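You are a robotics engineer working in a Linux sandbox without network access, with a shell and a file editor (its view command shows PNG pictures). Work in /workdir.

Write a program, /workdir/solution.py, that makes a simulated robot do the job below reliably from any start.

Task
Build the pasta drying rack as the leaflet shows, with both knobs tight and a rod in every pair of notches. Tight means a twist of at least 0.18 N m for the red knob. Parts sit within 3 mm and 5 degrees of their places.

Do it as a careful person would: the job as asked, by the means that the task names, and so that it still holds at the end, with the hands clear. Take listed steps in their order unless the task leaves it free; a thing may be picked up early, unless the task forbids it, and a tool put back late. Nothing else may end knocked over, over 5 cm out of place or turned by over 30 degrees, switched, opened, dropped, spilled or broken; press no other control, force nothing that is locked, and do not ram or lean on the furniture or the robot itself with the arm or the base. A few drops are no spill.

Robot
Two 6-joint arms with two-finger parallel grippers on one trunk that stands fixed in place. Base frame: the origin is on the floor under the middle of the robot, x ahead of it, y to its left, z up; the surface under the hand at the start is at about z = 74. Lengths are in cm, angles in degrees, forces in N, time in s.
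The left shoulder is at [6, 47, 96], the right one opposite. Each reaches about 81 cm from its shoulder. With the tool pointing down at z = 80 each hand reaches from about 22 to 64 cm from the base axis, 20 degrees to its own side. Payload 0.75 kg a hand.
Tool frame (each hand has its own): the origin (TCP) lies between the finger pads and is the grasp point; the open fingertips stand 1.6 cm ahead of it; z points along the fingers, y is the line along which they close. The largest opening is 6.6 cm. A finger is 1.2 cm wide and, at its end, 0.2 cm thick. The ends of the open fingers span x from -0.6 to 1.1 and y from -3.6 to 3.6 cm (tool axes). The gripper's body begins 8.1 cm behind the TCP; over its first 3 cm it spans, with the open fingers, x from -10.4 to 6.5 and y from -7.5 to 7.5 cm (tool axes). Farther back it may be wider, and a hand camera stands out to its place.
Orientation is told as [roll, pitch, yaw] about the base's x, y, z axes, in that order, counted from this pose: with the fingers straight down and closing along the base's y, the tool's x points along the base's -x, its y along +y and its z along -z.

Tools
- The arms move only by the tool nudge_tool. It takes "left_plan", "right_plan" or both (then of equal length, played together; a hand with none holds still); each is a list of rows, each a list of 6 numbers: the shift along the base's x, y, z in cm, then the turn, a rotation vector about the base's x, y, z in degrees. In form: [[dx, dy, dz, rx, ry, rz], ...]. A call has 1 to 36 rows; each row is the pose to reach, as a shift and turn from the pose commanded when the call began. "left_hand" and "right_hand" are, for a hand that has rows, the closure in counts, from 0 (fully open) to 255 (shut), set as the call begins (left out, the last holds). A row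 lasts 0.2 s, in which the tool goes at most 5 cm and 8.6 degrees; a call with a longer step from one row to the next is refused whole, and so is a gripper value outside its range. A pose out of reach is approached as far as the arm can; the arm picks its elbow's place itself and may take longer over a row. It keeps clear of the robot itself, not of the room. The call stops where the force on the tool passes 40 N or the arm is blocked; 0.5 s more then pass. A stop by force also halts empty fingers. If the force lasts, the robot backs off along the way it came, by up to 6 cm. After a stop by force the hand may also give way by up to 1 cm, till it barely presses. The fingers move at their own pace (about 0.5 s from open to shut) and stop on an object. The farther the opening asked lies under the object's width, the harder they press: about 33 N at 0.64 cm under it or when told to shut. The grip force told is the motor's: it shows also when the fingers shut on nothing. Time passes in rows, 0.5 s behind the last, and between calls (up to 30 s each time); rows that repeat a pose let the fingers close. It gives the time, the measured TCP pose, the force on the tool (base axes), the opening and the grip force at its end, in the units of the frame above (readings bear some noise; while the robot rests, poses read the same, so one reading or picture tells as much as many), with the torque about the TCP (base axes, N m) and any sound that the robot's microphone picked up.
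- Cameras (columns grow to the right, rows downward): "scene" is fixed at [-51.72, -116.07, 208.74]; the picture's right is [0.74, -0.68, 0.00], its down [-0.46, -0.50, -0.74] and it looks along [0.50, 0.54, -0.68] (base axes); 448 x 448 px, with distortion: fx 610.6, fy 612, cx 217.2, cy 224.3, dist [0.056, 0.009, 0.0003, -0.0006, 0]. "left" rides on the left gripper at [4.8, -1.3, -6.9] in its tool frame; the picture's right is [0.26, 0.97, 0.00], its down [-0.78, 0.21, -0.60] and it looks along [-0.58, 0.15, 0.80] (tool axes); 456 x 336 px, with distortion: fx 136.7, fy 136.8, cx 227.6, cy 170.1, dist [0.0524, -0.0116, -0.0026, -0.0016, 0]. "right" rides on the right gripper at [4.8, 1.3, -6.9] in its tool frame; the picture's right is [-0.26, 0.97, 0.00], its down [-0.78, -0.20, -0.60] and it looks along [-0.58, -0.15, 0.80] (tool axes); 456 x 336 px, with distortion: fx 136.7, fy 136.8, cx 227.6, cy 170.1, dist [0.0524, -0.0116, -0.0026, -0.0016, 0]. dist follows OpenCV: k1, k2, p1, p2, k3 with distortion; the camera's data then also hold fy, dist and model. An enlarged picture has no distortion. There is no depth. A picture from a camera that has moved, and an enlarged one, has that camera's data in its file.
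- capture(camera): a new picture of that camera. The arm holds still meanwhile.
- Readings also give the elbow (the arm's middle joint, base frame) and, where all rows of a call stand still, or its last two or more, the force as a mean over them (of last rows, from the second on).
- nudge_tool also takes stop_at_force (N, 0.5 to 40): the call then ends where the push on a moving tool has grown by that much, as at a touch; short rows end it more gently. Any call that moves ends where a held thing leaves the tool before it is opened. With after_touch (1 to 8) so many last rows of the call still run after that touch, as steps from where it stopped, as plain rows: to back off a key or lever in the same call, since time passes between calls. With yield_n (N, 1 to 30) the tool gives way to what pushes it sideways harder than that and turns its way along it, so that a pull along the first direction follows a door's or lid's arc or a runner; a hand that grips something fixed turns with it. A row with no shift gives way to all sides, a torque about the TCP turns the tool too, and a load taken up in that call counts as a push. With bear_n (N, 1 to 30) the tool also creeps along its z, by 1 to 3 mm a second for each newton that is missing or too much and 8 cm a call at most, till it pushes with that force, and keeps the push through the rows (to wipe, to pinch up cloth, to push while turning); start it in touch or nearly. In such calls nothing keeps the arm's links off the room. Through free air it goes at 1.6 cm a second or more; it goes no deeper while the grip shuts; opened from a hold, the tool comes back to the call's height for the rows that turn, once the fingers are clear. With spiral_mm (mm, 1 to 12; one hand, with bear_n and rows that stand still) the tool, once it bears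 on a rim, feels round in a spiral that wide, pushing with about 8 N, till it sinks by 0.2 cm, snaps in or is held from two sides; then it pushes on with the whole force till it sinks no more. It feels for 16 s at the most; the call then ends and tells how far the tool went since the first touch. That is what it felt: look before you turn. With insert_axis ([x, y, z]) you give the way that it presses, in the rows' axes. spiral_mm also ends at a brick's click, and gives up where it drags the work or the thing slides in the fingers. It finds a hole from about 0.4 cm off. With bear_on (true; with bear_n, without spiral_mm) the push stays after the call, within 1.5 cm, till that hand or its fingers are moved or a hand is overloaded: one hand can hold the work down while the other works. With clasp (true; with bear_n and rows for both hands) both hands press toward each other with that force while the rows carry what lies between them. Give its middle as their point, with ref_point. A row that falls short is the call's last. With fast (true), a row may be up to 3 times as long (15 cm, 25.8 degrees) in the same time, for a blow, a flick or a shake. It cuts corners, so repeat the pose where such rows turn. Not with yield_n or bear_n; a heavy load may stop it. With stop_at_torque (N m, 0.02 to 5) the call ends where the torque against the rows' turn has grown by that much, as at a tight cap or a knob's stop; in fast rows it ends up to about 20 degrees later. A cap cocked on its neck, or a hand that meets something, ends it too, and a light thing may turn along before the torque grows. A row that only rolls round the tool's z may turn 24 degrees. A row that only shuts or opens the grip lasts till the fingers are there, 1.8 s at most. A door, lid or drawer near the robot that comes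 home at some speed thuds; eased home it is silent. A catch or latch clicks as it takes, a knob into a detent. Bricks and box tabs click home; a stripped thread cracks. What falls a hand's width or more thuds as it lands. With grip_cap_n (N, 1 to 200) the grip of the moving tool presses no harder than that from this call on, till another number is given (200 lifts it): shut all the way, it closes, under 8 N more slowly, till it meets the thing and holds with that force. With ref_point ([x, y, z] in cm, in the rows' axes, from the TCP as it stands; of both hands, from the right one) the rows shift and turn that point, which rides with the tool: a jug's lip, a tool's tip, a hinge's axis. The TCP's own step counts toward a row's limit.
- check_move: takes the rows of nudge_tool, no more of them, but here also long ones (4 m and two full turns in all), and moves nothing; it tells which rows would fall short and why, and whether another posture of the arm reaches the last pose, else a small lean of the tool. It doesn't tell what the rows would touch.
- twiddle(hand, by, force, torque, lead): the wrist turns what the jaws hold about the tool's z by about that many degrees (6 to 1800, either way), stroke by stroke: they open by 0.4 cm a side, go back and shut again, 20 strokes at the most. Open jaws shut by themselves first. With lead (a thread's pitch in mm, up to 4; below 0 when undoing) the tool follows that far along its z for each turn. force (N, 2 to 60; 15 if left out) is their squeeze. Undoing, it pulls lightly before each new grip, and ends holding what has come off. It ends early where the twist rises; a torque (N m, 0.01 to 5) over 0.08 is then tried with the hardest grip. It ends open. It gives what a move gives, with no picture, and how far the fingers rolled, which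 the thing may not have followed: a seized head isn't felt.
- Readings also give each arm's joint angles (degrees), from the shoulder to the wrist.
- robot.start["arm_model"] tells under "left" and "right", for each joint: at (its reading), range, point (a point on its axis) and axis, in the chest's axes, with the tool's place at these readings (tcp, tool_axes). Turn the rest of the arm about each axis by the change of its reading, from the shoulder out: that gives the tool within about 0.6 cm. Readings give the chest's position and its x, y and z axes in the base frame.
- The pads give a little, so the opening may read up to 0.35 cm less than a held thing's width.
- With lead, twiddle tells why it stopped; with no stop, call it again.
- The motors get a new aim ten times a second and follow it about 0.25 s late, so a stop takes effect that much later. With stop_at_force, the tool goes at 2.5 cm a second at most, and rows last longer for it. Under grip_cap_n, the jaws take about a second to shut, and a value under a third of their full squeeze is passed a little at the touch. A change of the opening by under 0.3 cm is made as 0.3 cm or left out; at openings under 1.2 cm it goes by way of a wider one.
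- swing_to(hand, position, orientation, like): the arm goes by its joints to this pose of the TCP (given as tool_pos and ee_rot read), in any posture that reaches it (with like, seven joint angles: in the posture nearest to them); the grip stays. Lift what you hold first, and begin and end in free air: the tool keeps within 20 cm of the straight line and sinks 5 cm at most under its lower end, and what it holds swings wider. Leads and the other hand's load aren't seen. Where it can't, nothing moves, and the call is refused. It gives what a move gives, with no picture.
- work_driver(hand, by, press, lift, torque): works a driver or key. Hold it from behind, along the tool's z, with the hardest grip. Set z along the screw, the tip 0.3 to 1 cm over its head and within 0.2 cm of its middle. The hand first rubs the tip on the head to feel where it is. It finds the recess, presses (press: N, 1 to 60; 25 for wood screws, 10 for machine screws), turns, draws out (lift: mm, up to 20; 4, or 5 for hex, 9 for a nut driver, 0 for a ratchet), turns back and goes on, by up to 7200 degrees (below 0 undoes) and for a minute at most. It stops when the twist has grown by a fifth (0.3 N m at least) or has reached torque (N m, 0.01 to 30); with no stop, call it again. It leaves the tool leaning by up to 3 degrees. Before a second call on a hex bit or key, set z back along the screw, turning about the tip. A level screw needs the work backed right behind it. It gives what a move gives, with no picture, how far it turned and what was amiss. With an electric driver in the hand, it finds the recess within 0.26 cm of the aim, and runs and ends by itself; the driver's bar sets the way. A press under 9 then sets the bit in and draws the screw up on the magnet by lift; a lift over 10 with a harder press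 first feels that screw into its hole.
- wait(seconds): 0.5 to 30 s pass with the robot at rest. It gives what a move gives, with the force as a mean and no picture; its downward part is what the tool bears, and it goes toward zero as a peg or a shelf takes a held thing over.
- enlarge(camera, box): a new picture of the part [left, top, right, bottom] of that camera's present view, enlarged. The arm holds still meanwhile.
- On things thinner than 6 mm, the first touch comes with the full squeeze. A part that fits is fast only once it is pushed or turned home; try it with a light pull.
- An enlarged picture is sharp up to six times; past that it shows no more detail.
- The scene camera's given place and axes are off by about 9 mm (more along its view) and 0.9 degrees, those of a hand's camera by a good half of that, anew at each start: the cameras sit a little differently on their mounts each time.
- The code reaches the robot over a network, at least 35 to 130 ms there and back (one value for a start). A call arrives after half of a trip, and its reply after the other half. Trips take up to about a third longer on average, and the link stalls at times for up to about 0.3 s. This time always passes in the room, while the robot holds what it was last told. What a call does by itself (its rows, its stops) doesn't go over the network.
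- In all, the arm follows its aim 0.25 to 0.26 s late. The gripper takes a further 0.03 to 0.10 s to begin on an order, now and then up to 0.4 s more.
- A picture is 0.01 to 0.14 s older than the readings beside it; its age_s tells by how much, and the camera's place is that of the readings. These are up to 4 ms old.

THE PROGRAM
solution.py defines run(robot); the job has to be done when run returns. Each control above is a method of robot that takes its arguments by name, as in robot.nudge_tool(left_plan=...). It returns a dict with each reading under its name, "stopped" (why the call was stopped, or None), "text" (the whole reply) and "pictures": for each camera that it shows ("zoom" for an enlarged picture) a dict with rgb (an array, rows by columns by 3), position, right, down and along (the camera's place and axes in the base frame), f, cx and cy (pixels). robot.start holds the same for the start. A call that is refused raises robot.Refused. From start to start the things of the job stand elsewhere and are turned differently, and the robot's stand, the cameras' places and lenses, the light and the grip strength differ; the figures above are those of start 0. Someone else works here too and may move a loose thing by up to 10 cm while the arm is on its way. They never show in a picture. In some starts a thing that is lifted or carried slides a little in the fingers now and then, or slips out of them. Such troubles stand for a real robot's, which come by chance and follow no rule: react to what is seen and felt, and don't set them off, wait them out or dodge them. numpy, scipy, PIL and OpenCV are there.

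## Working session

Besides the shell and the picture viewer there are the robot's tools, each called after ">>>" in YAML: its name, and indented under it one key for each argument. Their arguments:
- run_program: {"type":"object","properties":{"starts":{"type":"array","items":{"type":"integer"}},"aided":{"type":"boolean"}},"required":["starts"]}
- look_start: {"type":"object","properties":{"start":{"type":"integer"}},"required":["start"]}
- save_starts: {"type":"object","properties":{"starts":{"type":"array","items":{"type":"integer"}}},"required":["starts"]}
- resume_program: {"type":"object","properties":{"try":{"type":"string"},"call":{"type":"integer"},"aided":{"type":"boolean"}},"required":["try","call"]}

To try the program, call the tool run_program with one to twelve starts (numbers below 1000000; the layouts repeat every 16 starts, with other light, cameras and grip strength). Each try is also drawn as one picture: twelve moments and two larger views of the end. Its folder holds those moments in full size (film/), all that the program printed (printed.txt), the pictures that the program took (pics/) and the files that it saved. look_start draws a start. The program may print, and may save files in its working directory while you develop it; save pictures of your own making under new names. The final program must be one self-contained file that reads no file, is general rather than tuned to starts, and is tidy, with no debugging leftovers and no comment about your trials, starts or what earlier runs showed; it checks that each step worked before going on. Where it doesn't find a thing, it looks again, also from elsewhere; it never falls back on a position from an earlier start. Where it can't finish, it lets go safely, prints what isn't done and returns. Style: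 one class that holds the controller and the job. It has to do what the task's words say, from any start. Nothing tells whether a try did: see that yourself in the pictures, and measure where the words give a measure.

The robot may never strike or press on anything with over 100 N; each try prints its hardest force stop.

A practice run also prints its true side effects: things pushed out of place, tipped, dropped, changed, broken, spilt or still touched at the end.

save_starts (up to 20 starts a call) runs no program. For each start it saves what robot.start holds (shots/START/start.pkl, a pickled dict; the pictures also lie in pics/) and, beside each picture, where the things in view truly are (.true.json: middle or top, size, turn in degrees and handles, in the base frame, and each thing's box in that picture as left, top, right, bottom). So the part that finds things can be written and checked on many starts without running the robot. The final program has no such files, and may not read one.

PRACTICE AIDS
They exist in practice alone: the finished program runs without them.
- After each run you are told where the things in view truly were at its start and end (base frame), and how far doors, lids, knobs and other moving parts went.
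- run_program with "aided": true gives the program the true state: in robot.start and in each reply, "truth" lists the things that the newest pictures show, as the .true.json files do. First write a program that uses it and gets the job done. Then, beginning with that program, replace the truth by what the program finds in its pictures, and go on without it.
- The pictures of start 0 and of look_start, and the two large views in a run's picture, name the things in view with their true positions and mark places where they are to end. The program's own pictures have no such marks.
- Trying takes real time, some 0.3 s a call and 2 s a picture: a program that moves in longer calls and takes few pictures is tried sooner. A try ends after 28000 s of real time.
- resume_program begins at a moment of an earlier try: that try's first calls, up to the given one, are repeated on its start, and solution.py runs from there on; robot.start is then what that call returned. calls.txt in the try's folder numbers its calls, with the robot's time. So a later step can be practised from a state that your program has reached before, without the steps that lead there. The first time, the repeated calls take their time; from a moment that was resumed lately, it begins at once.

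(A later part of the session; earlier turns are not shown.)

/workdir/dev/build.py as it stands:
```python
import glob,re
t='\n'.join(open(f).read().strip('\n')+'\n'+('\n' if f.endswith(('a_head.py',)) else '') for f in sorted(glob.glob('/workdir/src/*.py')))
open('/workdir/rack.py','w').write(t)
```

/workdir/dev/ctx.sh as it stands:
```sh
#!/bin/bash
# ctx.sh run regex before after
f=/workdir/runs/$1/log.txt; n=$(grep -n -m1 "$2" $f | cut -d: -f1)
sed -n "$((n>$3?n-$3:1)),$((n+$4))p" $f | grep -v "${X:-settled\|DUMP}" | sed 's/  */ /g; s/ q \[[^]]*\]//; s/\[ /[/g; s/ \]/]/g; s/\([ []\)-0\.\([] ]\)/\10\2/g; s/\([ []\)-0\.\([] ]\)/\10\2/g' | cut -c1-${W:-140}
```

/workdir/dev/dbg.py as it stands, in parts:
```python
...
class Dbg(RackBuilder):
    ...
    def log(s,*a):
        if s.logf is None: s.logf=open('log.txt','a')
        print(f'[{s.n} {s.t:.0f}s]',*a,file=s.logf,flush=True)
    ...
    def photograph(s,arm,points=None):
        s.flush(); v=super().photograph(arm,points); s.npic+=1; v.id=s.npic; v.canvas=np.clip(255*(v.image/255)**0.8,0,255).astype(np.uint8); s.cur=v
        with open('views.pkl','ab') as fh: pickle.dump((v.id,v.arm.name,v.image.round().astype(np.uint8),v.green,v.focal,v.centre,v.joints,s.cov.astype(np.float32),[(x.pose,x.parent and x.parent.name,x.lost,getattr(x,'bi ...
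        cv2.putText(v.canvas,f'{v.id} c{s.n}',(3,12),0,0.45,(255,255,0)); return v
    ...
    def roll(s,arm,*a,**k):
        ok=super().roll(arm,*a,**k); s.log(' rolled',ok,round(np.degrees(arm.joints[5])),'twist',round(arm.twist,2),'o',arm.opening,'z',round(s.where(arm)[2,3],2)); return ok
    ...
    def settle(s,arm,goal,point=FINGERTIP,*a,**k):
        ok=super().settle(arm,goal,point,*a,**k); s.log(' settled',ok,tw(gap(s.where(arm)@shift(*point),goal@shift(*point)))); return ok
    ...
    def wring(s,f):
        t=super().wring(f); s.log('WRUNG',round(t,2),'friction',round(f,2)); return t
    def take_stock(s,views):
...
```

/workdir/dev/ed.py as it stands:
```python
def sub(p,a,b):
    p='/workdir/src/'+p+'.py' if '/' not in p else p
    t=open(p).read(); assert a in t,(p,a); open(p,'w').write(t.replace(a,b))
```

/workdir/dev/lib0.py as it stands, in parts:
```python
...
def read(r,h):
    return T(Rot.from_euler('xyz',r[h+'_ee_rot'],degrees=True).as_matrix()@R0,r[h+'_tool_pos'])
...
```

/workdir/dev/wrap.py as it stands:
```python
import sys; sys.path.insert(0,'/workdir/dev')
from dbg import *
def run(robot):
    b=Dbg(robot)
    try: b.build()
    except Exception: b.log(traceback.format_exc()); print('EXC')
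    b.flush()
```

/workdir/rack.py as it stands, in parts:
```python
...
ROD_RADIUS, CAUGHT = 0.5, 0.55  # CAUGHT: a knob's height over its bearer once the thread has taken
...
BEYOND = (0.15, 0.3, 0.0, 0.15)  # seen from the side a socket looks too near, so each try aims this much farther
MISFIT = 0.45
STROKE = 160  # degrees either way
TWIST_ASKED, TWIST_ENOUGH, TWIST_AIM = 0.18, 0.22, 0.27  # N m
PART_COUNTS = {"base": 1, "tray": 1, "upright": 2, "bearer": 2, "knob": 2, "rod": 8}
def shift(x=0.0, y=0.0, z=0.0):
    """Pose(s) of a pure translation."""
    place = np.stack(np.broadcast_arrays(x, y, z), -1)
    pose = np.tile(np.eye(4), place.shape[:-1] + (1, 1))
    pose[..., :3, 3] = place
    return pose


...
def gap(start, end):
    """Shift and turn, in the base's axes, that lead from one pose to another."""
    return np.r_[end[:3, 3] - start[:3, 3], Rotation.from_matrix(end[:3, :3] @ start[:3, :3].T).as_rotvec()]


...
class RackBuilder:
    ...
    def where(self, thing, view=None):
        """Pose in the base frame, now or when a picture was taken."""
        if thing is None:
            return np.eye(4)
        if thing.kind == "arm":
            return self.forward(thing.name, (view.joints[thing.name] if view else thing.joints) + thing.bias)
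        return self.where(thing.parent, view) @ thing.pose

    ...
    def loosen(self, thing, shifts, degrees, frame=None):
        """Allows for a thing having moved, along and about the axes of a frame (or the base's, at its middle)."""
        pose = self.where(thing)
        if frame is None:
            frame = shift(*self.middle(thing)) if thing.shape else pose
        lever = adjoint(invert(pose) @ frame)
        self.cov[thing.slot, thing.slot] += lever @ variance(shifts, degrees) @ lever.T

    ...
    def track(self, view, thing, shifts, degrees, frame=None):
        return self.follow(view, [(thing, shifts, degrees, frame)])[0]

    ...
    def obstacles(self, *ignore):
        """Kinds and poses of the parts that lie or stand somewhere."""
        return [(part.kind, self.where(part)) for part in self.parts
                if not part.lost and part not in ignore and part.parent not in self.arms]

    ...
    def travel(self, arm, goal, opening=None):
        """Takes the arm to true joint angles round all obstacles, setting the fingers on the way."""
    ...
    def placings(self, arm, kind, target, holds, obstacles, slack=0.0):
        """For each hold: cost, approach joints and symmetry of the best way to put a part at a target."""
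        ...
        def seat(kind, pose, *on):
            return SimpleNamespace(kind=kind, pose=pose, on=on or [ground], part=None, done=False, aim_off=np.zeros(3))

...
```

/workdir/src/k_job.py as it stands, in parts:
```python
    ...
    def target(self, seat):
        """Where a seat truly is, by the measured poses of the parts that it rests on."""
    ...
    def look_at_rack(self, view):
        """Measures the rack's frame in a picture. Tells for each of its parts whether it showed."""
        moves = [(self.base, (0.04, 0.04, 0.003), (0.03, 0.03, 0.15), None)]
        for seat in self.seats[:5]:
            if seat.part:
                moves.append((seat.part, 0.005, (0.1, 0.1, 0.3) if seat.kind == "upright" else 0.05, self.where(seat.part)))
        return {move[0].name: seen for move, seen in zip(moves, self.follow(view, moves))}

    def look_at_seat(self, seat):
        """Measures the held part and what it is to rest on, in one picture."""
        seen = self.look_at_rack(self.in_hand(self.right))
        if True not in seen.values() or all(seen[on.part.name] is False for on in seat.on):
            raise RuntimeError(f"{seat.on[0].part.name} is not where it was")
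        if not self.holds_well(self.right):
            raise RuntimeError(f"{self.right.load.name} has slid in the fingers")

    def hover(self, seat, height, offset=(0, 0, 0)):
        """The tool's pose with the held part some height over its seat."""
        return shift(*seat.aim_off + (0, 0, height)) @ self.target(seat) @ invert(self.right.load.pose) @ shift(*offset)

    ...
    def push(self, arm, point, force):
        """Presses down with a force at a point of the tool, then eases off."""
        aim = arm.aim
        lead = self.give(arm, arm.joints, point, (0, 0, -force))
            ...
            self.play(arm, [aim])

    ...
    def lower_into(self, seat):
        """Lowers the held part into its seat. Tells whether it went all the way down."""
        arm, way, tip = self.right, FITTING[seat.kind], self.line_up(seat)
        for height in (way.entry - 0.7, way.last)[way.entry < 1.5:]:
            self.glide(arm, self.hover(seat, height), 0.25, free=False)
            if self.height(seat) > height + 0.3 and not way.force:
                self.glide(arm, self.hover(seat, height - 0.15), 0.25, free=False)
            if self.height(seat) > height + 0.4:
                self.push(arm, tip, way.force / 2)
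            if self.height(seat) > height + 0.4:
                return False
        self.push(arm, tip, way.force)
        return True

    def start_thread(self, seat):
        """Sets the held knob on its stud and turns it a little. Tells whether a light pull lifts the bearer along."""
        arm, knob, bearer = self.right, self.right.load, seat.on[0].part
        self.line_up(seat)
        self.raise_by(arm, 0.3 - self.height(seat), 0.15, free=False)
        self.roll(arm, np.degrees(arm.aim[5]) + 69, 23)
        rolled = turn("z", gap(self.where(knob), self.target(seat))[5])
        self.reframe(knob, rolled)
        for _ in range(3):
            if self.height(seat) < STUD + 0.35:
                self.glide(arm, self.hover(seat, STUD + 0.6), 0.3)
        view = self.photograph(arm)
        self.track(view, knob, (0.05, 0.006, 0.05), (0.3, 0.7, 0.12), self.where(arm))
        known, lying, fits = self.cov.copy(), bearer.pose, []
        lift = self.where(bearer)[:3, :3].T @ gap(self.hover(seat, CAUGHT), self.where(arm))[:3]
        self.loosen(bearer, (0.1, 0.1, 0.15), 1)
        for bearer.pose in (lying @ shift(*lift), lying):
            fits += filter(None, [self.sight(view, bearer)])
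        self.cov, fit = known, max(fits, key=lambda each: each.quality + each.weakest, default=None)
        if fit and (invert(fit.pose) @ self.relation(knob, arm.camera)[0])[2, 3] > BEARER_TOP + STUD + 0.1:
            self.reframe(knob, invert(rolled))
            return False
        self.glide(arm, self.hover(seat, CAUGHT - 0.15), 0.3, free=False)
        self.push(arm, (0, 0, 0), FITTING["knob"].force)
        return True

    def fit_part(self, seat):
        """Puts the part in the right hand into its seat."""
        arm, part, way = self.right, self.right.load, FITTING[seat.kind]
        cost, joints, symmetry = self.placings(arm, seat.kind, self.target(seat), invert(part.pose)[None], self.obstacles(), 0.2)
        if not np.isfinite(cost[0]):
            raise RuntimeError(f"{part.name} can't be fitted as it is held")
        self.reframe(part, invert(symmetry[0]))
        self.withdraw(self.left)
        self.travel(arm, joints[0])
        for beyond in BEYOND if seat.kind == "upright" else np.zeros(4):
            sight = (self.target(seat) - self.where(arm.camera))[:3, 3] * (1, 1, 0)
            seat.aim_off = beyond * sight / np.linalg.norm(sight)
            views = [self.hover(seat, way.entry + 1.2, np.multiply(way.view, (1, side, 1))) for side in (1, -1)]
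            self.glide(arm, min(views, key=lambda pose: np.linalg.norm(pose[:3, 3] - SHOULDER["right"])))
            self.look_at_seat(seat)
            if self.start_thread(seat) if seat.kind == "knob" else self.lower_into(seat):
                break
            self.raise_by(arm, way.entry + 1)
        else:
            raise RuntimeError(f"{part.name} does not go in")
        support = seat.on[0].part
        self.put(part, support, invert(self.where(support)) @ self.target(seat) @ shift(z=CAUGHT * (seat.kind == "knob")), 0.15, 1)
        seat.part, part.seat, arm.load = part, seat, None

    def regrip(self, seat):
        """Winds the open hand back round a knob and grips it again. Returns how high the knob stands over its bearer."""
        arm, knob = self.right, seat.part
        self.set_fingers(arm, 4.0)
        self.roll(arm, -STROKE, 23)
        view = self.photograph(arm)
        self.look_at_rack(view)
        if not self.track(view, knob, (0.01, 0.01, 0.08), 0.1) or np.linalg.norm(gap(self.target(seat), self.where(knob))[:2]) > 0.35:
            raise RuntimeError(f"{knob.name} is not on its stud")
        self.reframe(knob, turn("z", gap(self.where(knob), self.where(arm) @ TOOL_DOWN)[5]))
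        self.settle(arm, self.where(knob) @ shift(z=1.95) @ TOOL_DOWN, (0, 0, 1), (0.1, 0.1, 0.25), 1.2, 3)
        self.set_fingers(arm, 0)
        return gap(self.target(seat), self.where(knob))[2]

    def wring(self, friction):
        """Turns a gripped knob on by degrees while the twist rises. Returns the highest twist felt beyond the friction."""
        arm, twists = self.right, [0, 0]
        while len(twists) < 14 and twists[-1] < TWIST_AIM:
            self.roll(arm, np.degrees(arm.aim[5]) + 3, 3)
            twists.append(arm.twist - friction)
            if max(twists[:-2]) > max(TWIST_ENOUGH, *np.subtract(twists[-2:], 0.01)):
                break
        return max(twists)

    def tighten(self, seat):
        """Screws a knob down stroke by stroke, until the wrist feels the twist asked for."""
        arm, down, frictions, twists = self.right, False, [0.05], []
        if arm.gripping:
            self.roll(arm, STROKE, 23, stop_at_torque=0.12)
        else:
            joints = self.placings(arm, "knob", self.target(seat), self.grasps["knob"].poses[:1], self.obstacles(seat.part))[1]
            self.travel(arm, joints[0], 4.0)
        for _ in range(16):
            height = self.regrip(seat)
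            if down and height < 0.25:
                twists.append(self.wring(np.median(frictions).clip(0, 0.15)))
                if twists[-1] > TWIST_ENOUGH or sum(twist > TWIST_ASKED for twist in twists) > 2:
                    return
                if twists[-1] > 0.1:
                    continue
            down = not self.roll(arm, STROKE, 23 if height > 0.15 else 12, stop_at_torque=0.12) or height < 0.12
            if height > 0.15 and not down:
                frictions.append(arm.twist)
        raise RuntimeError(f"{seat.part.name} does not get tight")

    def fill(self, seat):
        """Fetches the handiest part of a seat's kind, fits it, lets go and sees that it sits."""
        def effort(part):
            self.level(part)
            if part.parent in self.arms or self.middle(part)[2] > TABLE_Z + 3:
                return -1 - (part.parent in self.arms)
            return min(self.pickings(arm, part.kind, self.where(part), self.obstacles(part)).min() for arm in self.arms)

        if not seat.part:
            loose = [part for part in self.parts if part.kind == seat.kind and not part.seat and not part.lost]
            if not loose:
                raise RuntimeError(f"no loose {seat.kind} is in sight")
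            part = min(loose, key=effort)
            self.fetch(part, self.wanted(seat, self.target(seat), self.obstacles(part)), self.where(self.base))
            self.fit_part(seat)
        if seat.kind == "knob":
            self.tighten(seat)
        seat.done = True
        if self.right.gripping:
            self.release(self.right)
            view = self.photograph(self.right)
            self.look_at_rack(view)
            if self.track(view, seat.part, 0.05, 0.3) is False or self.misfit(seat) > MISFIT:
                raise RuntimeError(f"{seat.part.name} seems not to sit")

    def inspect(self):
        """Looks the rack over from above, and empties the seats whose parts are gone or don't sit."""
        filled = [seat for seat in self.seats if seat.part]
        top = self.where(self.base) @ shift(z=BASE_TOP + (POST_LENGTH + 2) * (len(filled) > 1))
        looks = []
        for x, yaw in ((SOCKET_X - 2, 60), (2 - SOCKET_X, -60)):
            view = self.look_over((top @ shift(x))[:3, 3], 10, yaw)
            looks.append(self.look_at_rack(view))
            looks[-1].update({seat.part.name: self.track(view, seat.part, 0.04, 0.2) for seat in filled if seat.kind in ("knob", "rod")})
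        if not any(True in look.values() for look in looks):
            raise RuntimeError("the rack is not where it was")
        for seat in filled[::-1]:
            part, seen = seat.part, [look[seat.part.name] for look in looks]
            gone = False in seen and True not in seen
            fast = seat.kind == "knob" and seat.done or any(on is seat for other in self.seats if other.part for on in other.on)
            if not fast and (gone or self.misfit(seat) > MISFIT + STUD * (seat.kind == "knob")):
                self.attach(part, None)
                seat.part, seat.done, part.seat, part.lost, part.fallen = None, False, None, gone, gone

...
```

```bash
cd /workdir/dev; cat > /tmp/e.py <<'EOF'
from ed import sub
t=open('/workdir/src/k_job.py').read()
i,j=t.index('    def wring'),t.index('    def fill')
t=t[:i]+'''    def wring(self, friction):
        """Turns a gripped knob on by a few small steps. Returns the twist felt beyond the friction."""
        arm, twists = self.right, []
        while len(twists) < 5 and max(twists, default=0) < TWIST_AIM:
            self.roll(arm, np.degrees(arm.aim[5]) + 3.5, 4)
            twists.append(arm.twist - friction)
        return max(twists) if max(twists) > TWIST_AIM else np.mean(sorted(twists)[-3:])

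    def tighten(self, seat):
        """Screws a knob down stroke by stroke until the wrist feels the twist asked for, then turns its bearer square again."""
        arm, bearer, down, frictions, twists = self.right, seat.on[0], False, [0.04], [0]
        if arm.gripping:
            self.roll(arm, STROKE, 23, stop_at_torque=0.12)
        else:
            joints = self.placings(arm, "knob", self.target(seat), self.grasps["knob"].poses[:1], self.obstacles(seat.part))[1]
            self.travel(arm, joints[0], 4.0)
        for _ in range(20):
            height = self.regrip(seat)
            if max(twists) > TWIST_AIM or len(twists) > 3 and max(twists) > TWIST_ASKED:
                skew = np.degrees(gap(self.where(self.base) @ bearer.pose, self.where(bearer.part))[5])
                self.roll(arm, np.degrees(arm.aim[5]) + np.clip(skew + 0.2, -3, 0), 3)
                return
            if down and height < 0.25:
                twist = self.wring(np.median(frictions).clip(0, 0.15))
                if twist > 0.08:
                    twists.append(twist)
                    continue
            down = not self.roll(arm, STROKE, 23 if height > 0.15 else 12, stop_at_torque=0.12)
            if height > 0.15 and not down:
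                frictions.append(arm.twist)
            down = down or height < 0.08
        raise RuntimeError(f"{seat.part.name} does not get tight")

'''+t[j:]
open('/workdir/src/k_job.py','w').write(t)
sub('a_head','TWIST_ASKED, TWIST_ENOUGH, TWIST_AIM = 0.18, 0.22, 0.27  # N m','TWIST_ASKED, TWIST_AIM = 0.18, 0.29  # N m; a weak grip slips short of the aim')
sub('a_head','MISFIT = 0.45\n','''# How loosely a part lies in its seat: shifts and degrees, in its own axes.
SEATED = {"tray": ((0.1, 0.1, 0.04), (0.3, 0.2, 0.7)), "upright": ((0.03, 0.03, 0.06), (0.7, 0.7, 1)),
          "bearer": ((0.04, 0.04, 0.06), (0.5, 0.3, 1.2)), "knob": ((0.03, 0.03, 0.08), 0.2), "rod": ((0.04, 0.04, 0.15), 0.15)}
MISFIT = 0.45
''')
sub('k_job','''shift(z=CAUGHT * (seat.kind == "knob")), 0.15, 1)''','''shift(z=CAUGHT * (seat.kind == "knob")), 0.02, 0.05)''')
sub('k_job','''if self.track(view, seat.part, 0.05, 0.3) is False or''','''if self.look_at_part(view, seat.part) is False or''')
sub('k_job','''{seat.part.name: self.track(view, seat.part, 0.04, 0.2) for''','''{seat.part.name: self.look_at_part(view, seat.part) for''')
sub('k_job','''if not self.track(view, knob, (0.01, 0.01, 0.08), 0.1) or''','''if not self.look_at_part(view, knob) or''')
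sub('k_job','''    def look_at_seat(self''','''    def look_at_part(self, view, part):
        """Measures a part in its seat. Tells whether it showed there."""
        return self.track(view, part, *SEATED[part.kind], self.where(part))

    def look_at_seat(self''')
sub('k_job','''        self.push(arm, tip, way.force)
        return True

    def start_thread''','''        if way.force:
            self.push(arm, tip, way.force)
        else:
            self.settle(arm, self.hover(seat, way.last), tip, (way.play, way.play, 0.4), 1, 2)
        return True

    def start_thread''')
sub('k_job','''            view = self.photograph(self.right)
            self.look_at_rack(view)
''','''            view = self.photograph(self.right)
            self.loosen(seat.part, *SEATED[seat.kind], self.where(seat.part))
            self.look_at_rack(view)
''')
sub('k_job','''        view = self.photograph(arm)
        self.look_at_rack(view)
        if not self.look_at_part(view, knob)''','''        view = self.photograph(arm)
        self.look_at_rack(view)
        if not self.look_at_part(view, knob)''')
sub('/workdir/dev/dbg.py',"s.log('WRUNG',round(t,2),'friction',round(f,2))","s.log('WRUNG',round(t,2),'friction',round(f,2),'grip',s.last['right_grip_force'])")
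EOF
PYTHONPATH=.:$PYTHONPATH python3 /tmp/e.py; python3 build.py; python3 mock.py 027_start17; cp wrap.py ../solution.py
```

```text
027_start17 ok cpu 19s sim 527s calls 498 pics 163 grasps 28 lays 4 slides 1
```

>>> run_program:
  starts: [28,29,30,31,32,34]

```text
start 28: the program ran to its end; ended at 892 s after 676 calls; force stops 0; side effects: none; picture: runs/035_start28/film.png
truly, at the start (base frame, cm): rack base middle [42.8, 6.9, 75.5], turned 101.0 degrees; flour tray middle [55.9, -34.8, 74.9], turned -27.0 degrees; square upright middle [42.9, -14.6, 75.3], turned -80.0 degrees; notched bearer middle [23.3, 6.5, 74.9], turned -86.0 degrees; square upright middle [43.0, -21.0, 75.3], turned -89.0 degrees; notched bearer middle [29.1, 6.2, 74.9], turned -94.0 degrees; drying rod middle [48.6, 48.8, 75.6], turned 4.0 degrees; drying rod middle [48.8, 45.6, 75.6], turned 4.0 degrees; drying rod middle [47.7, 57.0, 74.7], turned -175.0 degrees; drying rod middle [49.2, 39.2, 75.6], turned 4.0 degrees; drying rod middle [49.5, 36.0, 75.6], turned 4.0 degrees; drying rod middle [49.7, 32.8, 75.6], turned 4.0 degrees; drying rod middle [49.9, 29.7, 75.6], turned 4.0 degrees; drying rod middle [50.1, 26.5, 75.6], turned 4.0 degrees; red knob middle [24.8, -23.3, 75.1], turned 26.0 degrees; red knob middle [26.1, -12.3, 75.1], turned 76.0 degrees
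truly, at the end (base frame, cm): rack base middle [36.1, -23.7, 75.5], turned 67.0 degrees; flour tray middle [36.1, -23.7, 77.5], turned 67.0 degrees; square upright middle [40.6, -13.1, 85.4], turned -111.0 degrees; notched bearer middle [40.6, -13.1, 94.5], turned 157.0 degrees; square upright middle [31.7, -34.3, 85.4], turned 69.0 degrees; notched bearer middle [31.7, -34.3, 94.5], turned -23.0 degrees; drying rod middle [41.7, -26.1, 95.0], turned 67.0 degrees; drying rod middle [30.7, -21.3, 95.0], turned 67.0 degrees; drying rod middle [28.1, -20.2, 95.0], turned 67.0 degrees; drying rod middle [46.8, -28.3, 95.0], turned -113.0 degrees; drying rod middle [25.5, -19.0, 95.0], turned -113.0 degrees; drying rod middle [44.3, -27.0, 95.0], turned -113.0 degrees; drying rod middle [33.2, -22.4, 95.0], turned -113.0 degrees; drying rod middle [39.1, -25.0, 95.0], turned -113.0 degrees; red knob middle [31.7, -34.3, 96.5], turned 149.0 degrees; red knob middle [40.6, -13.1, 96.5], turned 171.0 degrees
The rack is built.

start 29: the program ran to its end; ended at 940 s after 728 calls; force stops 0; side effects: none; picture: runs/035_start29/film.png
truly, at the start (base frame, cm): rack base middle [49.5, 6.9, 75.5], turned -84.0 degrees; flour tray middle [50.8, -30.6, 74.9], turned -4.0 degrees; square upright middle [45.8, -14.1, 75.3], turned -86.0 degrees; notched bearer middle [29.1, 1.4, 74.9], turned -79.0 degrees; square upright middle [52.6, -19.8, 75.3], turned -85.0 degrees; notched bearer middle [38.2, 6.8, 74.9], turned -92.0 degrees; drying rod middle [44.0, 47.7, 75.6], turned 0.0 degrees; drying rod middle [44.0, 44.5, 75.6], turned 0.0 degrees; drying rod middle [47.2, 52.5, 74.7], turned -4.0 degrees; drying rod middle [44.0, 38.1, 75.6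], turned 0.0 degrees; drying rod middle [44.0, 34.9, 75.6], turned 0.0 degrees; drying rod middle [49.7, 60.6, 74.7], turned -7.0 degrees; drying rod middle [44.0, 28.5, 75.6], turned 0.0 degrees; drying rod middle [44.0, 25.3, 75.6], turned 0.0 degrees; red knob middle [35.2, -24.3, 75.1], turned -25.0 degrees; red knob middle [36.9, -35.6, 75.1], turned -135.0 degrees
truly, at the end (base frame, cm): rack base middle [49.3, -33.5, 75.5], turned -82.0 degrees; flour tray middle [49.4, -33.4, 77.5], turned 98.0 degrees; square upright middle [47.8, -22.1, 85.4], turned -81.0 degrees; notched bearer middle [47.8, -22.1, 94.5], turned 7.0 degrees; square upright middle [50.8, -44.9, 85.4], turned -81.0 degrees; notched bearer middle [50.8, -44.9, 94.5], turned -173.0 degrees; drying rod middle [40.5, -34.6, 95.0], turned -82.0 degrees; drying rod middle [43.4, -34.2, 95.0], turned -82.0 degrees; drying rod middle [58.1, -32.3, 95.0], turned -82.0 degrees; drying rod middle [37.8, -35.0, 95.0], turned -82.0 degrees; drying rod middle [60.8, -32.0, 95.0], turned -82.0 degrees; drying rod middle [55.3, -32.8, 95.0], turned -82.0 degrees; drying rod middle [52.5, -33.0, 95.0], turned 98.0 degrees; drying rod middle [46.1, -34.0, 95.0], turned 98.0 degrees; red knob middle [47.8, -22.1, 96.5], turned 106.0 degrees; red knob middle [50.8, -44.9, 96.5], turned 81.0 degrees
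The rack is built.

start 30: the program ran to its end; ended at 923 s after 766 calls; force stops 0; side effects: none; picture: runs/035_start30/film.png
truly, at the start (base frame, cm): rack base middle [48.9, -10.7, 75.5], turned 88.0 degrees; flour tray middle [53.5, -49.7, 74.9], turned -151.0 degrees; square upright middle [55.3, -30.8, 75.3], turned -91.0 degrees; notched bearer middle [27.6, -6.7, 74.9], turned -89.0 degrees; square upright middle [51.1, -37.8, 75.3], turned -92.0 degrees; notched bearer middle [37.0, -16.8, 74.9], turned -86.0 degrees; drying rod middle [41.6, 38.4, 74.7], turned 4.0 degrees; drying rod middle [45.4, 28.6, 75.6], turned 6.0 degrees; drying rod middle [45.7, 25.5, 75.6], turned 6.0 degrees; drying rod middle [46.0, 22.3, 75.6], turned 6.0 degrees; drying rod middle [46.4, 19.1, 75.6], turned 6.0 degrees; drying rod middle [46.7, 15.9, 75.6], turned 6.0 degrees; drying rod middle [47.0, 12.7, 75.6], turned 6.0 degrees; drying rod middle [47.4, 9.5, 75.6], turned 6.0 degrees; red knob middle [30.3, -30.5, 75.1], turned -136.0 degrees; red knob middle [34.2, -38.4, 75.1], turned 115.0 degrees
truly, at the end (base frame, cm): rack base middle [25.8, -44.5, 75.4], turned 90.0 degrees; flour tray middle [25.8, -44.6, 77.4], turned 90.0 degrees; square upright middle [43.5, -62.3, 75.3], turned 90.0 degrees; notched bearer middle [27.6, -6.7, 74.9], turned -89.0 degrees; square upright middle [25.5, -33.0, 85.3], turned -90.0 degrees; notched bearer middle [40.4, -68.6, 74.9], turned 180.0 degrees; drying rod middle [41.6, 38.4, 74.7], turned 4.0 degrees; drying rod middle [45.4, 28.6, 75.6], turned 6.0 degrees; drying rod middle [45.7, 25.5, 75.6], turned 6.0 degrees; drying rod middle [46.0, 22.3, 75.6], turned 6.0 degrees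; drying rod middle [46.4, 19.1, 75.6], turned 6.0 degrees; drying rod middle [46.7, 15.9, 75.6], turned 6.0 degrees; drying rod middle [47.0, 12.7, 75.6], turned 6.0 degrees; drying rod middle [47.4, 9.5, 75.6], turned 6.0 degrees; red knob middle [59.0, -34.0, 75.1], turned -45.0 degrees; red knob middle [34.2, -38.4, 75.1], turned 115.0 degrees
150 base 1 is not where it was
244 upright 1 slipped out of the right hand
327 upright 1 could not be brought into the right hand
413 upright 1 could not be brought into the right hand
Not done: upright, bearer, bearer, knob, knob, rod, rod, rod, rod, rod, rod, rod, rod

start 31: the program ran to its end; ended at 1020 s after 752 calls; force stops 0; side effects: none; picture: runs/035_start31/film.png
truly, at the start (base frame, cm): rack base middle [47.7, -10.3, 75.5], turned -49.0 degrees; flour tray middle [46.6, -49.5, 74.9], turned -147.0 degrees; square upright middle [38.4, -29.8, 75.3], turned -86.0 degrees; notched bearer middle [25.7, -4.0, 74.9], turned -87.0 degrees; square upright middle [39.1, -36.0, 75.3], turned -87.0 degrees; notched bearer middle [30.8, -11.0, 74.9], turned -90.0 degrees; drying rod middle [45.3, 46.9, 74.7], turned 148.0 degrees; drying rod middle [41.2, 29.3, 75.6], turned 8.0 degrees; drying rod middle [41.7, 26.1, 75.6], turned 8.0 degrees; drying rod middle [42.1, 23.0, 75.6], turned 8.0 degrees; drying rod middle [42.6, 19.8, 75.6], turned 8.0 degrees; drying rod middle [43.1, 16.6, 75.6], turned 8.0 degrees; drying rod middle [43.5, 13.5, 75.6], turned 8.0 degrees; drying rod middle [44.0, 10.3, 75.6], turned 8.0 degrees; red knob middle [28.0, -43.9, 75.1], turned 127.0 degrees; red knob middle [29.4, -51.7, 75.1], turned 135.0 degrees
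truly, at the end (base frame, cm): rack base middle [43.7, -15.1, 75.5], turned -48.0 degrees; flour tray middle [43.6, -15.1, 77.5], turned -49.0 degrees; square upright middle [36.1, -6.5, 85.4], turned -47.0 degrees; notched bearer middle [51.4, -23.7, 94.5], turned -139.0 degrees; square upright middle [51.4, -23.7, 85.4], turned -48.0 degrees; notched bearer middle [36.1, -6.5, 94.5], turned -139.0 degrees; drying rod middle [41.2, -17.1, 95.0], turned 132.0 degrees; drying rod middle [48.1, -11.0, 95.0], turned 131.0 degrees; drying rod middle [50.3, -9.3, 95.0], turned 131.0 degrees; drying rod middle [35.0, -22.8, 95.0], turned 131.0 degrees; drying rod middle [52.4, -7.4, 95.0], turned 131.0 degrees; drying rod middle [37.1, -20.9, 95.0], turned -48.0 degrees; drying rod middle [46.1, -12.9, 95.0], turned 131.0 degrees; drying rod middle [39.1, -19.0, 95.0], turned 132.0 degrees; red knob middle [51.4, -23.7, 96.5], turned -75.0 degrees; red knob middle [36.1, -6.5, 96.5], turned 52.0 degrees
78 bearer 2 does not show in the right hand
80 bearer 2 slipped out of the right hand
347 knob 2 does not show in the right hand
689 rod 3 is out of reach
The rack is built.

start 32: the program ran to its end; ended at 969 s after 677 calls; force stops 0; side effects: none; picture: runs/035_start32/film.png
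truly, at the start (base frame, cm): rack base middle [47.5, -8.9, 75.5], turned -83.0 degrees; flour tray middle [40.9, -53.6, 74.9], turned -103.0 degrees; square upright middle [34.9, -30.6, 75.3], turned -80.0 degrees; notched bearer middle [23.1, -11.3, 74.9], turned -89.0 degrees; square upright middle [42.8, -36.5, 75.3], turned -90.0 degrees; notched bearer middle [31.5, -9.8, 74.9], turned 84.0 degrees; drying rod middle [45.7, 39.5, 74.7], turned -170.0 degrees; drying rod middle [44.0, 28.8, 75.6], turned -2.0 degrees; drying rod middle [43.9, 25.6, 75.6], turned -2.0 degrees; drying rod middle [43.8, 22.4, 75.6], turned -2.0 degrees; drying rod middle [43.7, 19.2, 75.6], turned -2.0 degrees; drying rod middle [43.6, 16.0, 75.6], turned -2.0 degrees; drying rod middle [43.5, 12.8, 75.6], turned -2.0 degrees; drying rod middle [43.5, 9.6, 75.6], turned -2.0 degrees; red knob middle [28.8, -51.2, 75.1], turned 162.0 degrees; red knob middle [27.1, -46.1, 75.1], turned -177.0 degrees
truly, at the end (base frame, cm): rack base middle [43.5, -22.6, 75.5], turned -84.0 degrees; flour tray middle [43.6, -22.6, 77.5], turned -83.0 degrees; square upright middle [42.3, -11.1, 85.4], turned -83.0 degrees; notched bearer middle [42.3, -11.1, 94.5], turned -175.0 degrees; square upright middle [44.8, -34.0, 85.4], turned -82.0 degrees; notched bearer middle [44.8, -34.0, 94.5], turned -174.0 degrees; drying rod middle [46.7, -22.2, 95.0], turned 96.0 degrees; drying rod middle [37.5, -23.2, 95.0], turned 96.0 degrees; drying rod middle [55.0, -21.4, 95.0], turned -84.0 degrees; drying rod middle [31.9, -23.6, 95.0], turned -84.0 degrees; drying rod middle [52.3, -21.7, 95.0], turned -84.0 degrees; drying rod middle [34.8, -23.5, 95.0], turned -84.0 degrees; drying rod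 middle [40.3, -23.0, 95.0], turned -84.0 degrees; drying rod middle [49.5, -22.0, 95.0], turned -84.0 degrees; red knob middle [44.8, -34.0, 96.5], turned -167.0 degrees; red knob middle [42.3, -11.1, 96.5], turned -147.0 degrees
63 base 1 could not be gripped
The rack is built.

start 34: the program ran to its end; ended at 1202 s after 929 calls; force stops 2, the hardest at 60 N; side effects: none; picture: runs/035_start34/film.png
truly, at the start (base frame, cm): rack base middle [58.6, -6.7, 75.5], turned 87.0 degrees; flour tray middle [50.6, -48.8, 74.9], turned 166.0 degrees; square upright middle [53.2, -25.7, 75.3], turned -98.0 degrees; notched bearer middle [29.2, -9.8, 74.9], turned -94.0 degrees; square upright middle [51.8, -35.6, 75.3], turned -99.0 degrees; notched bearer middle [37.7, -11.2, 74.9], turned -85.0 degrees; drying rod middle [54.8, 45.4, 74.7], turned 171.0 degrees; drying rod middle [44.0, 34.5, 75.6], turned 0.0 degrees; drying rod middle [44.0, 31.3, 75.6], turned 0.0 degrees; drying rod middle [44.0, 28.1, 75.6], turned 0.0 degrees; drying rod middle [44.0, 24.9, 75.6], turned 0.0 degrees; drying rod middle [44.0, 21.7, 75.6], turned 0.0 degrees; drying rod middle [39.1, 11.4, 74.7], turned 0.0 degrees; drying rod middle [44.0, 15.3, 75.6], turned 0.0 degrees; red knob middle [46.0, -18.1, 75.1], turned 46.0 degrees; red knob middle [36.8, -34.1, 75.1], turned -7.0 degrees
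truly, at the end (base frame, cm): rack base middle [51.5, -47.7, 75.5], turned 76.0 degrees; flour tray middle [51.6, -47.7, 77.5], turned -104.0 degrees; square upright middle [54.3, -36.5, 85.4], turned -104.0 degrees; notched bearer middle [54.3, -36.5, 94.5], turned 166.0 degrees; square upright middle [48.7, -58.8, 85.4], turned -103.0 degrees; notched bearer middle [48.7, -58.8, 94.5], turned -15.0 degrees; drying rod middle [48.4, -46.7, 95.0], turned 76.0 degrees; drying rod middle [45.7, -46.1, 95.0], turned 76.0 degrees; drying rod middle [60.1, -49.8, 95.0], turned -104.0 degrees; drying rod middle [62.7, -50.8, 95.0], turned -104.0 degrees; drying rod middle [43.0, -45.4, 95.0], turned -104.0 degrees; drying rod middle [40.3, -44.7, 95.0], turned -104.0 degrees; drying rod middle [54.7, -48.2, 95.0], turned -104.0 degrees; drying rod middle [57.4, -49.0, 95.0], turned -104.0 degrees; red knob middle [54.3, -36.5, 96.5], turned -31.0 degrees; red knob middle [48.7, -58.8, 96.5], turned -176.0 degrees
108 tray 1 is not where it was
419 rod 4 could not be gripped
489 rod 1 is not where it was
595 rod 3 is not where it was
The rack is built.
```

```bash
cd /workdir; ls runs/035_start30 | grep -v "jpg\|pkl"; cat runs/035_start30/printed.txt | cut -c1-200; for s in 28 29 30 31 32 34; do echo == $s; grep "SETBACK\|REPLY\|WRUNG\|False\|SLID" runs/035_start$s/log.txt | grep -v "settled\|torque grew\|rolled" | sed 's/  */ /g' | cut -c1-170; done
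```

```text
calls.txt
film
film.png
log.txt
pics
printed.txt
solution.py
150 base 1 is not where it was
244 upright 1 slipped out of the right hand
327 upright 1 could not be brought into the right hand
413 upright 1 could not be brought into the right hand
Not done: upright, bearer, bearer, knob, knob, rod, rod, rod, rod, rod, rod, rod, rod
== 28
[54 66s] SLIDE [ 36. -24. 74. -0. -0. -114.86]
[83 98s] SLID [-0.31 0.33 0. -0.01 -0. 1.77]
[131 149s] LOWERED tray False [ 0.18 0.05 0.52 0.27 -0.56 -0.07] radial [ 0.05 -0.18]
[322 401s] WRUNG 0.3 friction 0.06 grip 33.3
[405 535s] WRUNG 0.31 friction 0.03 grip 33.1
== 29
[70 89s] SLIDE [ 50. -34. 74. 0. 0. -83.88]
[106 123s] SLID [-0.67 0.43 0. -0. 0. 1.19]
[323 405s] WRUNG 0.29 friction 0.04 grip 26.9
[412 544s] WRUNG 0.18 friction 0.04 grip 27.0
[424 555s] WRUNG 0.17 friction 0.04 grip 26.5
[436 566s] WRUNG 0.19 friction 0.04 grip 26.8
== 30
[54 68s] SLIDE [ 46. -18. 74. 0. 0. 124.28]
[76 92s] SLID [-0.59 1.05 -0. -0. -0. -0.66]
[147 172s] LOWERED upright False [ 0.76 0.4 0.93 1.3 -1.09 -0.23] radial [0.91 0.06]
[150 175s] SETBACK RuntimeError('base 1 is not where it was') ['assemble', 'fill', 'fit_part', 'look_at_seat']
[153 180s] REPLY nudge_tool ['heard: thud']
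[160 189s] REPLY nudge_tool ['heard: thud']
[243 289s] REPLY nudge_tool ['stopped in row 4 (right hand): the held thing left the tool; the commanded pose is now the measured one']
[244 290s] SETBACK RuntimeError('upright 1 slipped out of the right hand') ['assemble', 'fill', 'fetch', 'pick', 'raise_by', 'glide', 'drive', 'play', 'drop']
[327 383s] SETBACK RuntimeError('upright 1 could not be brought into the right hand') ['assemble', 'fill', 'fetch']
[413 495s] SETBACK RuntimeError('upright 1 could not be brought into the right hand') ['assemble', 'fill', 'fetch']
[499 612s] SETBACK RuntimeError('upright 1 could not be brought into the right hand') ['assemble', 'fill', 'fetch']
[585 724s] SETBACK RuntimeError('upright 1 could not be brought into the right hand') ['assemble', 'fill', 'fetch']
[671 814s] SETBACK RuntimeError('upright 1 could not be brought into the right hand') ['assemble', 'fill', 'fetch']
[758 911s] SETBACK RuntimeError('upright 1 could not be brought into the right hand') ['assemble', 'fill', 'fetch']
== 31
[53 68s] SLIDE [ 44. -16. 74. 0. 0. -49.6]
[70 87s] SLID [-0.4 0.71 0. -0. -0. 1.08]
[78 96s] SETBACK RuntimeError('bearer 2 does not show in the right hand') ['assemble', 'prepare_site', 'park', 'pick', 'in_hand']
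[79 103s] REPLY nudge_tool ['stopped in row 1 (right hand): the held thing left the tool; the commanded pose is now the measured one']
[80 104s] SETBACK RuntimeError('bearer 2 slipped out of the right hand') ['recover', 'withdraw', 'go', 'travel', 'drive', 'play', 'drop']
[328 434s] WRUNG 0.32 friction 0.04 grip 29.2
[347 452s] SETBACK RuntimeError('knob 2 does not show in the right hand') ['assemble', 'fill', 'fetch', 'pick', 'in_hand']
[435 589s] WRUNG 0.17 friction 0.03 grip 29.1
[442 595s] WRUNG 0.3 friction 0.03 grip 28.2
[689 921s] SETBACK RuntimeError('rod 3 is out of reach') ['assemble', 'fill', 'fetch', 'best_pick', 'mislay']
== 32
[53 67s] SLIDE [ 44. -24. 74. 0. 0. -83.15]
[63 81s] SETBACK RuntimeError('base 1 could not be gripped') ['assemble', 'prepare_site', 'slide_base', 'close_on', 'mislay']
[84 107s] SLIDE [ 44. -24. 74. 0. 0. -86.25]
[102 133s] SLID [-0.48 1.1 -0. -0. 0. 2.32]
[121 154s] LOWERED tray False [ 0.33 0.05 0.51 0.4 -0.71 -0.06] radial [-0.14 -0.31]
[130 162s] LOWERED tray False [ 0.25 0.02 0.51 0.17 -0.67 0. ] radial [-0.11 -0.23]
[319 436s] WRUNG 0.35 friction 0.06 grip 32.9
[398 572s] WRUNG 0.34 friction 0.03 grip 33.2
== 34
[69 80s] SLIDE [ 52. -48. 74. 0. 0. 74.72]
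[104 112s] SLID [-0.34 0.37 0. 0. 0. 1.3 ]
[108 117s] SETBACK RuntimeError('tray 1 is not where it was') ['assemble', 'fill', 'fetch', 'pick', 'close_on', 'mislay']
[320 384s] WRUNG 0.29 friction 0.04 grip 24.5
[401 514s] WRUNG 0.32 friction 0.03 grip 23.9
[416 533s] REPLY nudge_tool ['stopped in row 2 (left hand): the force on the tool passed its limit at 60 N (the readings are from after the stop); the commanded pose is n
[419 536s] SETBACK RuntimeError('rod 4 could not be gripped') ['assemble', 'fill', 'fetch', 'pick', 'close_on', 'mislay']
[489 623s] SETBACK RuntimeError('rod 1 is not where it was') ['assemble', 'fill', 'fetch', 'pick', 'close_on', 'mislay']
[522 669s] REPLY nudge_tool ['stopped in row 2 (left hand): the force on the tool passed its limit at 53 N (the readings are from after the stop); the commanded pose is n
[595 756s] SETBACK RuntimeError('rod 3 is not where it was') ['assemble', 'fill', 'fetch', 'pick', 'close_on', 'mislay']
[758 961s] SETBACK RuntimeError('rod 8 is out of reach') ['assemble', 'fill', 'fetch', 'best_pick', 'mislay']
[784 995s] SETBACK RuntimeError('rod 8 is out of reach') ['assemble', 'fill', 'fetch', 'best_pick', 'mislay']
[810 1033s] SETBACK RuntimeError('rod 8 is out of reach') ['assemble', 'fill', 'fetch', 'best_pick', 'mislay']
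[836 1070s] SETBACK RuntimeError('rod 8 is out of reach') ['assemble', 'fill', 'fetch', 'best_pick', 'mislay']
[862 1107s] SETBACK RuntimeError('rod 8 is out of reach') ['assemble', 'fill', 'fetch', 'best_pick', 'mislay']
```

View /workdir/runs/035_start30/film.png

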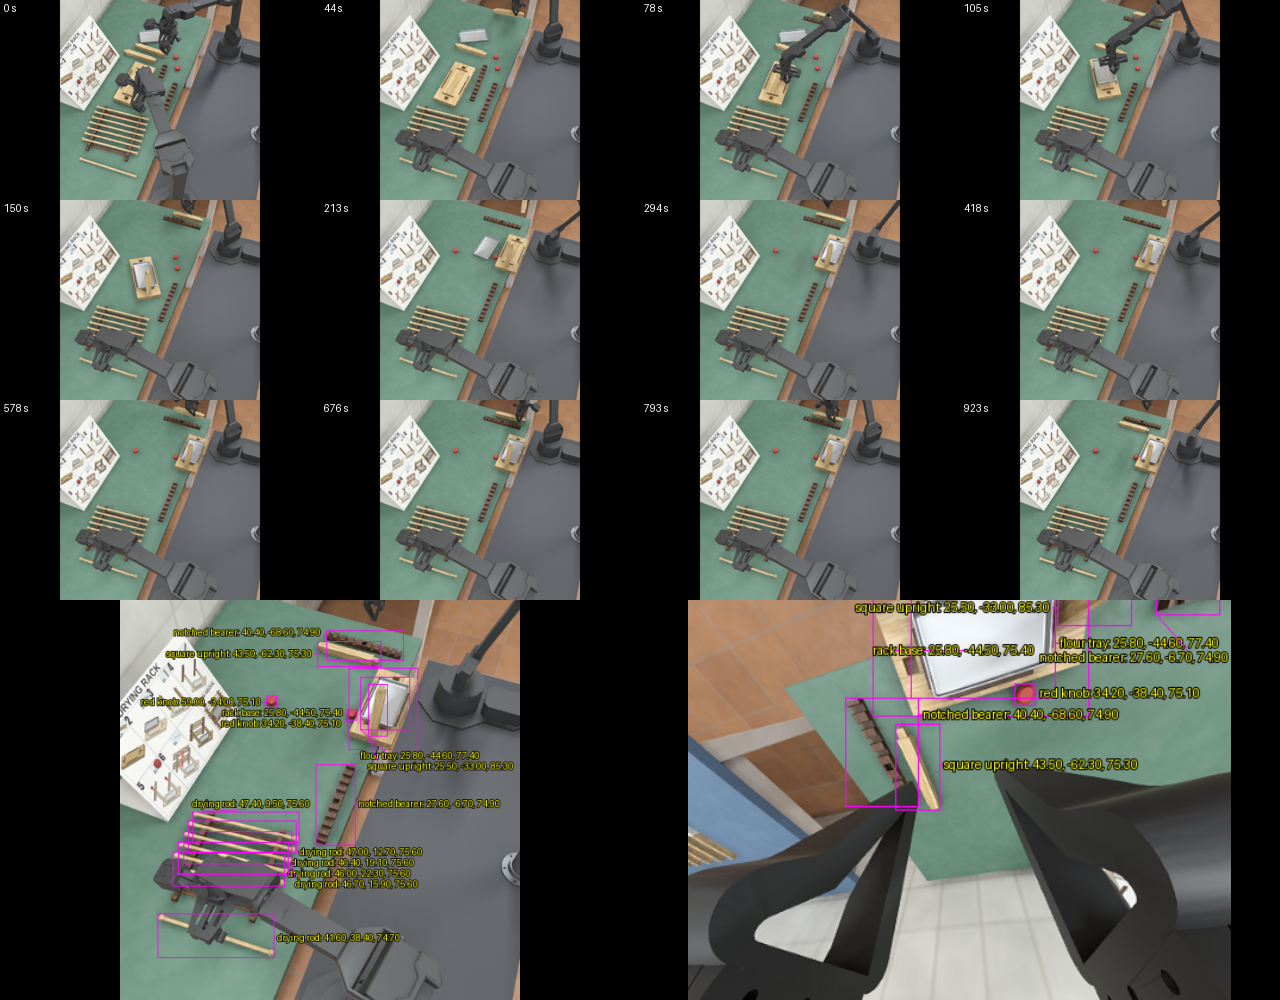

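```bash
cd /workdir; X='DUMP' W=165 dev/ctx.sh 035_start30 "SETBACK" 42 14; sed -n 's/^\[16[0-9] .*\(drive.*\)/\1/p' runs/035_start30/log.txt | cut -c1-90 | head
```

```text
[121 141s] v 40 upright 2 OK q=0.86/0.50 n=157 d [0.01 -0.11 -0.01 0.51 0.06 0.39]
[121 141s] v 40 upright 2 OK q=0.86/0.50 n=156 d [0.01 -0.09 -0.03 0.41 -0.05 0.53]
[121 141s] FILLED upright 2 0.05 [0.02 0.03 0.01 -0.17 0.04 0.47]
[121 141s] FILL upright
[121 141s] GRASP right upright 1 0
[124 150s] drive right 55 8.7s at [36.17 -74.74 81.49] miss [0.06 0.22 -0.03 0.44 0 0.13] F [-5.6, 3.6, 2.0] o 4.62
[124 150s] settled True [0.06 0.23 -0.03 0.44 0 0.13]
[125 150s] v 41 upright 1 OK q=0.87/0.51 n=207 d [0.05 0.04 -0.03 0.01 0. 0.01]
[126 151s] drive right 2 1.3s at [35.37 -74.44 79.19] miss [-0.04 -0.05 -0.07 0.2 -0.16 -0.18] F [1.5, -0.7, 3.2] o 4.62
[126 151s] settled True [-0.04 -0.05 -0.07 0.2 -0.16 -0.18]
[127 151s] v 42 upright 1 OK q=0.84/0.51 n=128 d [0.08 -0.04 -0.02 -0.2 -0.12 -0.16]
[128 153s] drive right 3 1.3s at [34. -74.63 76.03] miss [0.06 0.12 -0.18 -0.14 -0.01 0.39] F [1.4, -1.4, 3.3] o 4.62
[129 153s] drive right 1 0.8s at [34.21 -74.56 75.88] miss [-0.03 0. 0.09 -0.01 0.13 -0.05] F [0.8, -0.8, 0.3] o 4.62
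[129 153s] settled True [-0.16 0.04 -0.01 -0.46 0.68 0.13]
[130 154s] gripped 2.53
[131 156s] drive right 5 1.4s at [33.98 -74.44 81.52] miss [0.24 -0.11 0.35 -0.22 -0.42 -0.26] F [0.5, -1.4, -6.4] o 2.53
[132 156s] v 43 upright 1 OK q=0.82/0.66 n=136 d [0.05 -0.06 -0.02 -0.3 0.87 -2.69]
[135 162s] drive right 35 6.0s at [51.28 -26.89 85.47] miss [-0.17 -0.04 -0.17 0.15 0 0.] F [2.4, 0.1, 1.8] o 2.53
[136 163s] drive right 2 1.0s at [48.93 -28.45 85.49] miss [0.04 -0.09 0.02 -0.13 -0.25 0.03] F [3.9, 1.6, -7.5] o 2.53
[137 163s] v 44 upright 1 OK q=0.84/0.51 n=90 d [-0.01 -0.04 0.02 -0.38 -0.08 0.11]
[137 163s] v 44 base 1 OK q=0.84/0.50 n=54 d [0.05 0 0.01 -0.02 -0.06 0.07]
[137 163s] v 44 tray 1 OK q=0.81/0.50 n=236 d [0.06 -0.09 0.2 -0.34 -0.36 0.2]
[138 164s] drive right 3 1.5s at [51.11 -27.05 84.11] miss [0.16 0.21 -0.03 0.36 0.16 -0.21] F [-5.0, -2.3, 2.8] o 2.53
[139 165s] drive right 1 0.8s at [51.23 -26.99 84.22] miss [-0.1 0. 0.05 -0.03 -0.17 0.51] F [1.5, 0.2, -1.6] o 2.53
[139 165s] settled True [0.03 0.11 -0.14 -0.36 0.09 0.35]
[140 165s] v 45 upright 1 OK q=0.84/0.50 n=85 d [-0.01 -0.01 0 -0.1 0.02 0.08]
[140 165s] v 45 base 1 OK q=0.80/0.50 n=83 d [0. 0.05 -0.04 0.15 -0.06 -0.07]
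[140 165s] v 45 tray 1 OK q=0.72/0.48 n=203 d [0.03 -0.01 0.06 -0.1 -0.17 0.12]
[141 166s] drive right 1 1.2s at [51.21 -26.75 83.65] miss [0.03 -0.11 -0.02 -0.26 -0.05 -0.17] F [-3.1, -1.7, 3.2] o 2.53
[142 167s] drive right 1 1.0s at [51.23 -26.74 83.64] miss [0.03 -0.11 -0.04 -0.05 0.11 -0.17] F [-1.2, -1.0, -1.9] o 2.53
[143 168s] drive right 1 0.9s at [51.27 -26.79 83.64] miss [0 -0.04 -0.06 -0.2 0.11 -0.08] F [-0.3, 1.1, -0.1] o 2.53
[143 168s] settled True [-0.03 -0.07 -0.01 -0.04 0.07 0.06]
[144 169s] drive right 1 1.0s at [51.38 -26.83 82.96] miss [-0.13 -0.03 -0.38 -0.39 0.56 0.09] F [-6.1, -1.9, 8.2] o 2.53
[145 170s] drive right 2 1.2s at [51.73 -26.68 82.25] miss [-0.49 -0.18 -1.08 -1.67 1.08 0.5] F [-6.8, -0.8, 14.7] o 2.53
[147 172s] pushed 5.0 [51.78 -26.62 82.19] [-10.6, -3.3, 14.8]
[147 172s] LOWERED upright False [0.76 0.4 0.93 1.3 -1.09 -0.23] radial [0.91 0.06]
[148 174s] drive right 3 1.2s at [51.51 -26.56 84.15] miss [0.27 -0.06 1.04 0.66 -1.34 -0.1] F [5.2, 3.4, -14.3] o 2.53
[149 175s] drive right 3 1.2s at [49.28 -28.78 85.61] miss [-0.17 0.33 -0.1 0.87 0.57 0.07] F [6.8, 3.2, -14.1] o 2.55
[150 175s] v 46 upright 1 OK q=0.72/0.09 n=88 d [-0.01 0.36 0.46 5.28 0.71 -0.81]
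[150 175s] v 46 base 1 BAD q=0.27/0.06 n=74 d [0.02 -0.18 0.01 -0.01 0. -0.33]
[150 175s] v 46 tray 1 OK q=0.45/0.21 n=221 d [1.37 -1.98 0.29 -1.32 -0.88 -1.42]
[150 175s] SETBACK RuntimeError('base 1 is not where it was') ['assemble', 'fill', 'fit_part', 'look_at_seat']
[153 180s] REPLY nudge_tool ['heard: thud']
[153 180s] drive right 30 5.6s at [33.17 -50.41 104.05] miss [-0.17 0.11 -0.05 0.65 1.31 0.07] F [1.4, 0.0, -12.7] o 2.64
[154 183s] drive left 23 2.4s at [28.95 11.97 103.99] miss [0.05 0.03 0.01 0.24 0. -0.01] F [-4.7, 6.9, -4.4] o 6.6
[155 183s] v 47 left OK q=0.76/0.36 n=102 d [0 0. 0.02 -0.04 -0.01 0.03]
[156 184s] drive left 10 1.7s at [44.02 12.2 103.99] miss [-0.02 -0.2 0.01 0.09 0.03 0.] F [-6.7, 6.6, -3.9] o 6.6
[157 184s] v 48 left OK q=0.85/0.53 n=104 d [0 0. 0.01 -0.02 0 -0.01]
[158 187s] drive left 21 2.3s at [44.21 39.89 104.44] miss [-0.21 0.11 -0.44 0.15 0.22 -0.04] F [8.2, -1.8, 2.6] o 6.6
[159 187s] v 49 left OK q=0.84/0.53 n=104 d [0 0. 0.01 -0.03 0.01 0.01]
[160 189s] REPLY nudge_tool ['heard: thud']
[160 189s] drive left 10 1.9s at [29.08 40.07 104.23] miss [-0.08 -0.07 -0.23 -0.22 0.64 -0.08] F [6.8, -1.2, 1.6] o 6.6
[161 189s] v 50 left OK q=0.83/0.53 n=102 d [0 0. 0.01 -0.03 0 0.]
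[162 192s] drive right 36 3.1s at [43.53 -8.95 107.28] miss [0.47 -0.05 -0.28 -0.95 -0.37 -0.04] F [-8.8, -10.6, -8.0] o 2.53
[164 194s] drive right 13 1.7s at [29.52 -8.63 104.06] miss [-0.52 -0.37 -0.06 0.54 0.22 0.26] F [6.8, 10.4, 2.3] o 2.53
drive left 10 1.9s  at [ 29.08  40.07 104.23] miss [-0.08 -0.07 -0.23 -0.22  0.64 -0.08] q
drive right 36 3.1s  at [ 43.53  -8.95 107.28] miss [ 0.47 -0.05 -0.28 -0.95 -0.37 -0.04] 
drive right 13 1.7s  at [ 29.52  -8.63 104.06] miss [-0.52 -0.37 -0.06  0.54  0.22  0.26] 
drive right 22 2.1s  at [ 28.89 -32.87 104.03] miss [ 0.11 -0.13 -0.03 -0.39  0.2  -0.04] 
drive right 10 1.7s  at [ 43.51 -33.29 103.77] miss [ 0.49  0.29  0.23  0.24 -0.59 -0.08] 
```

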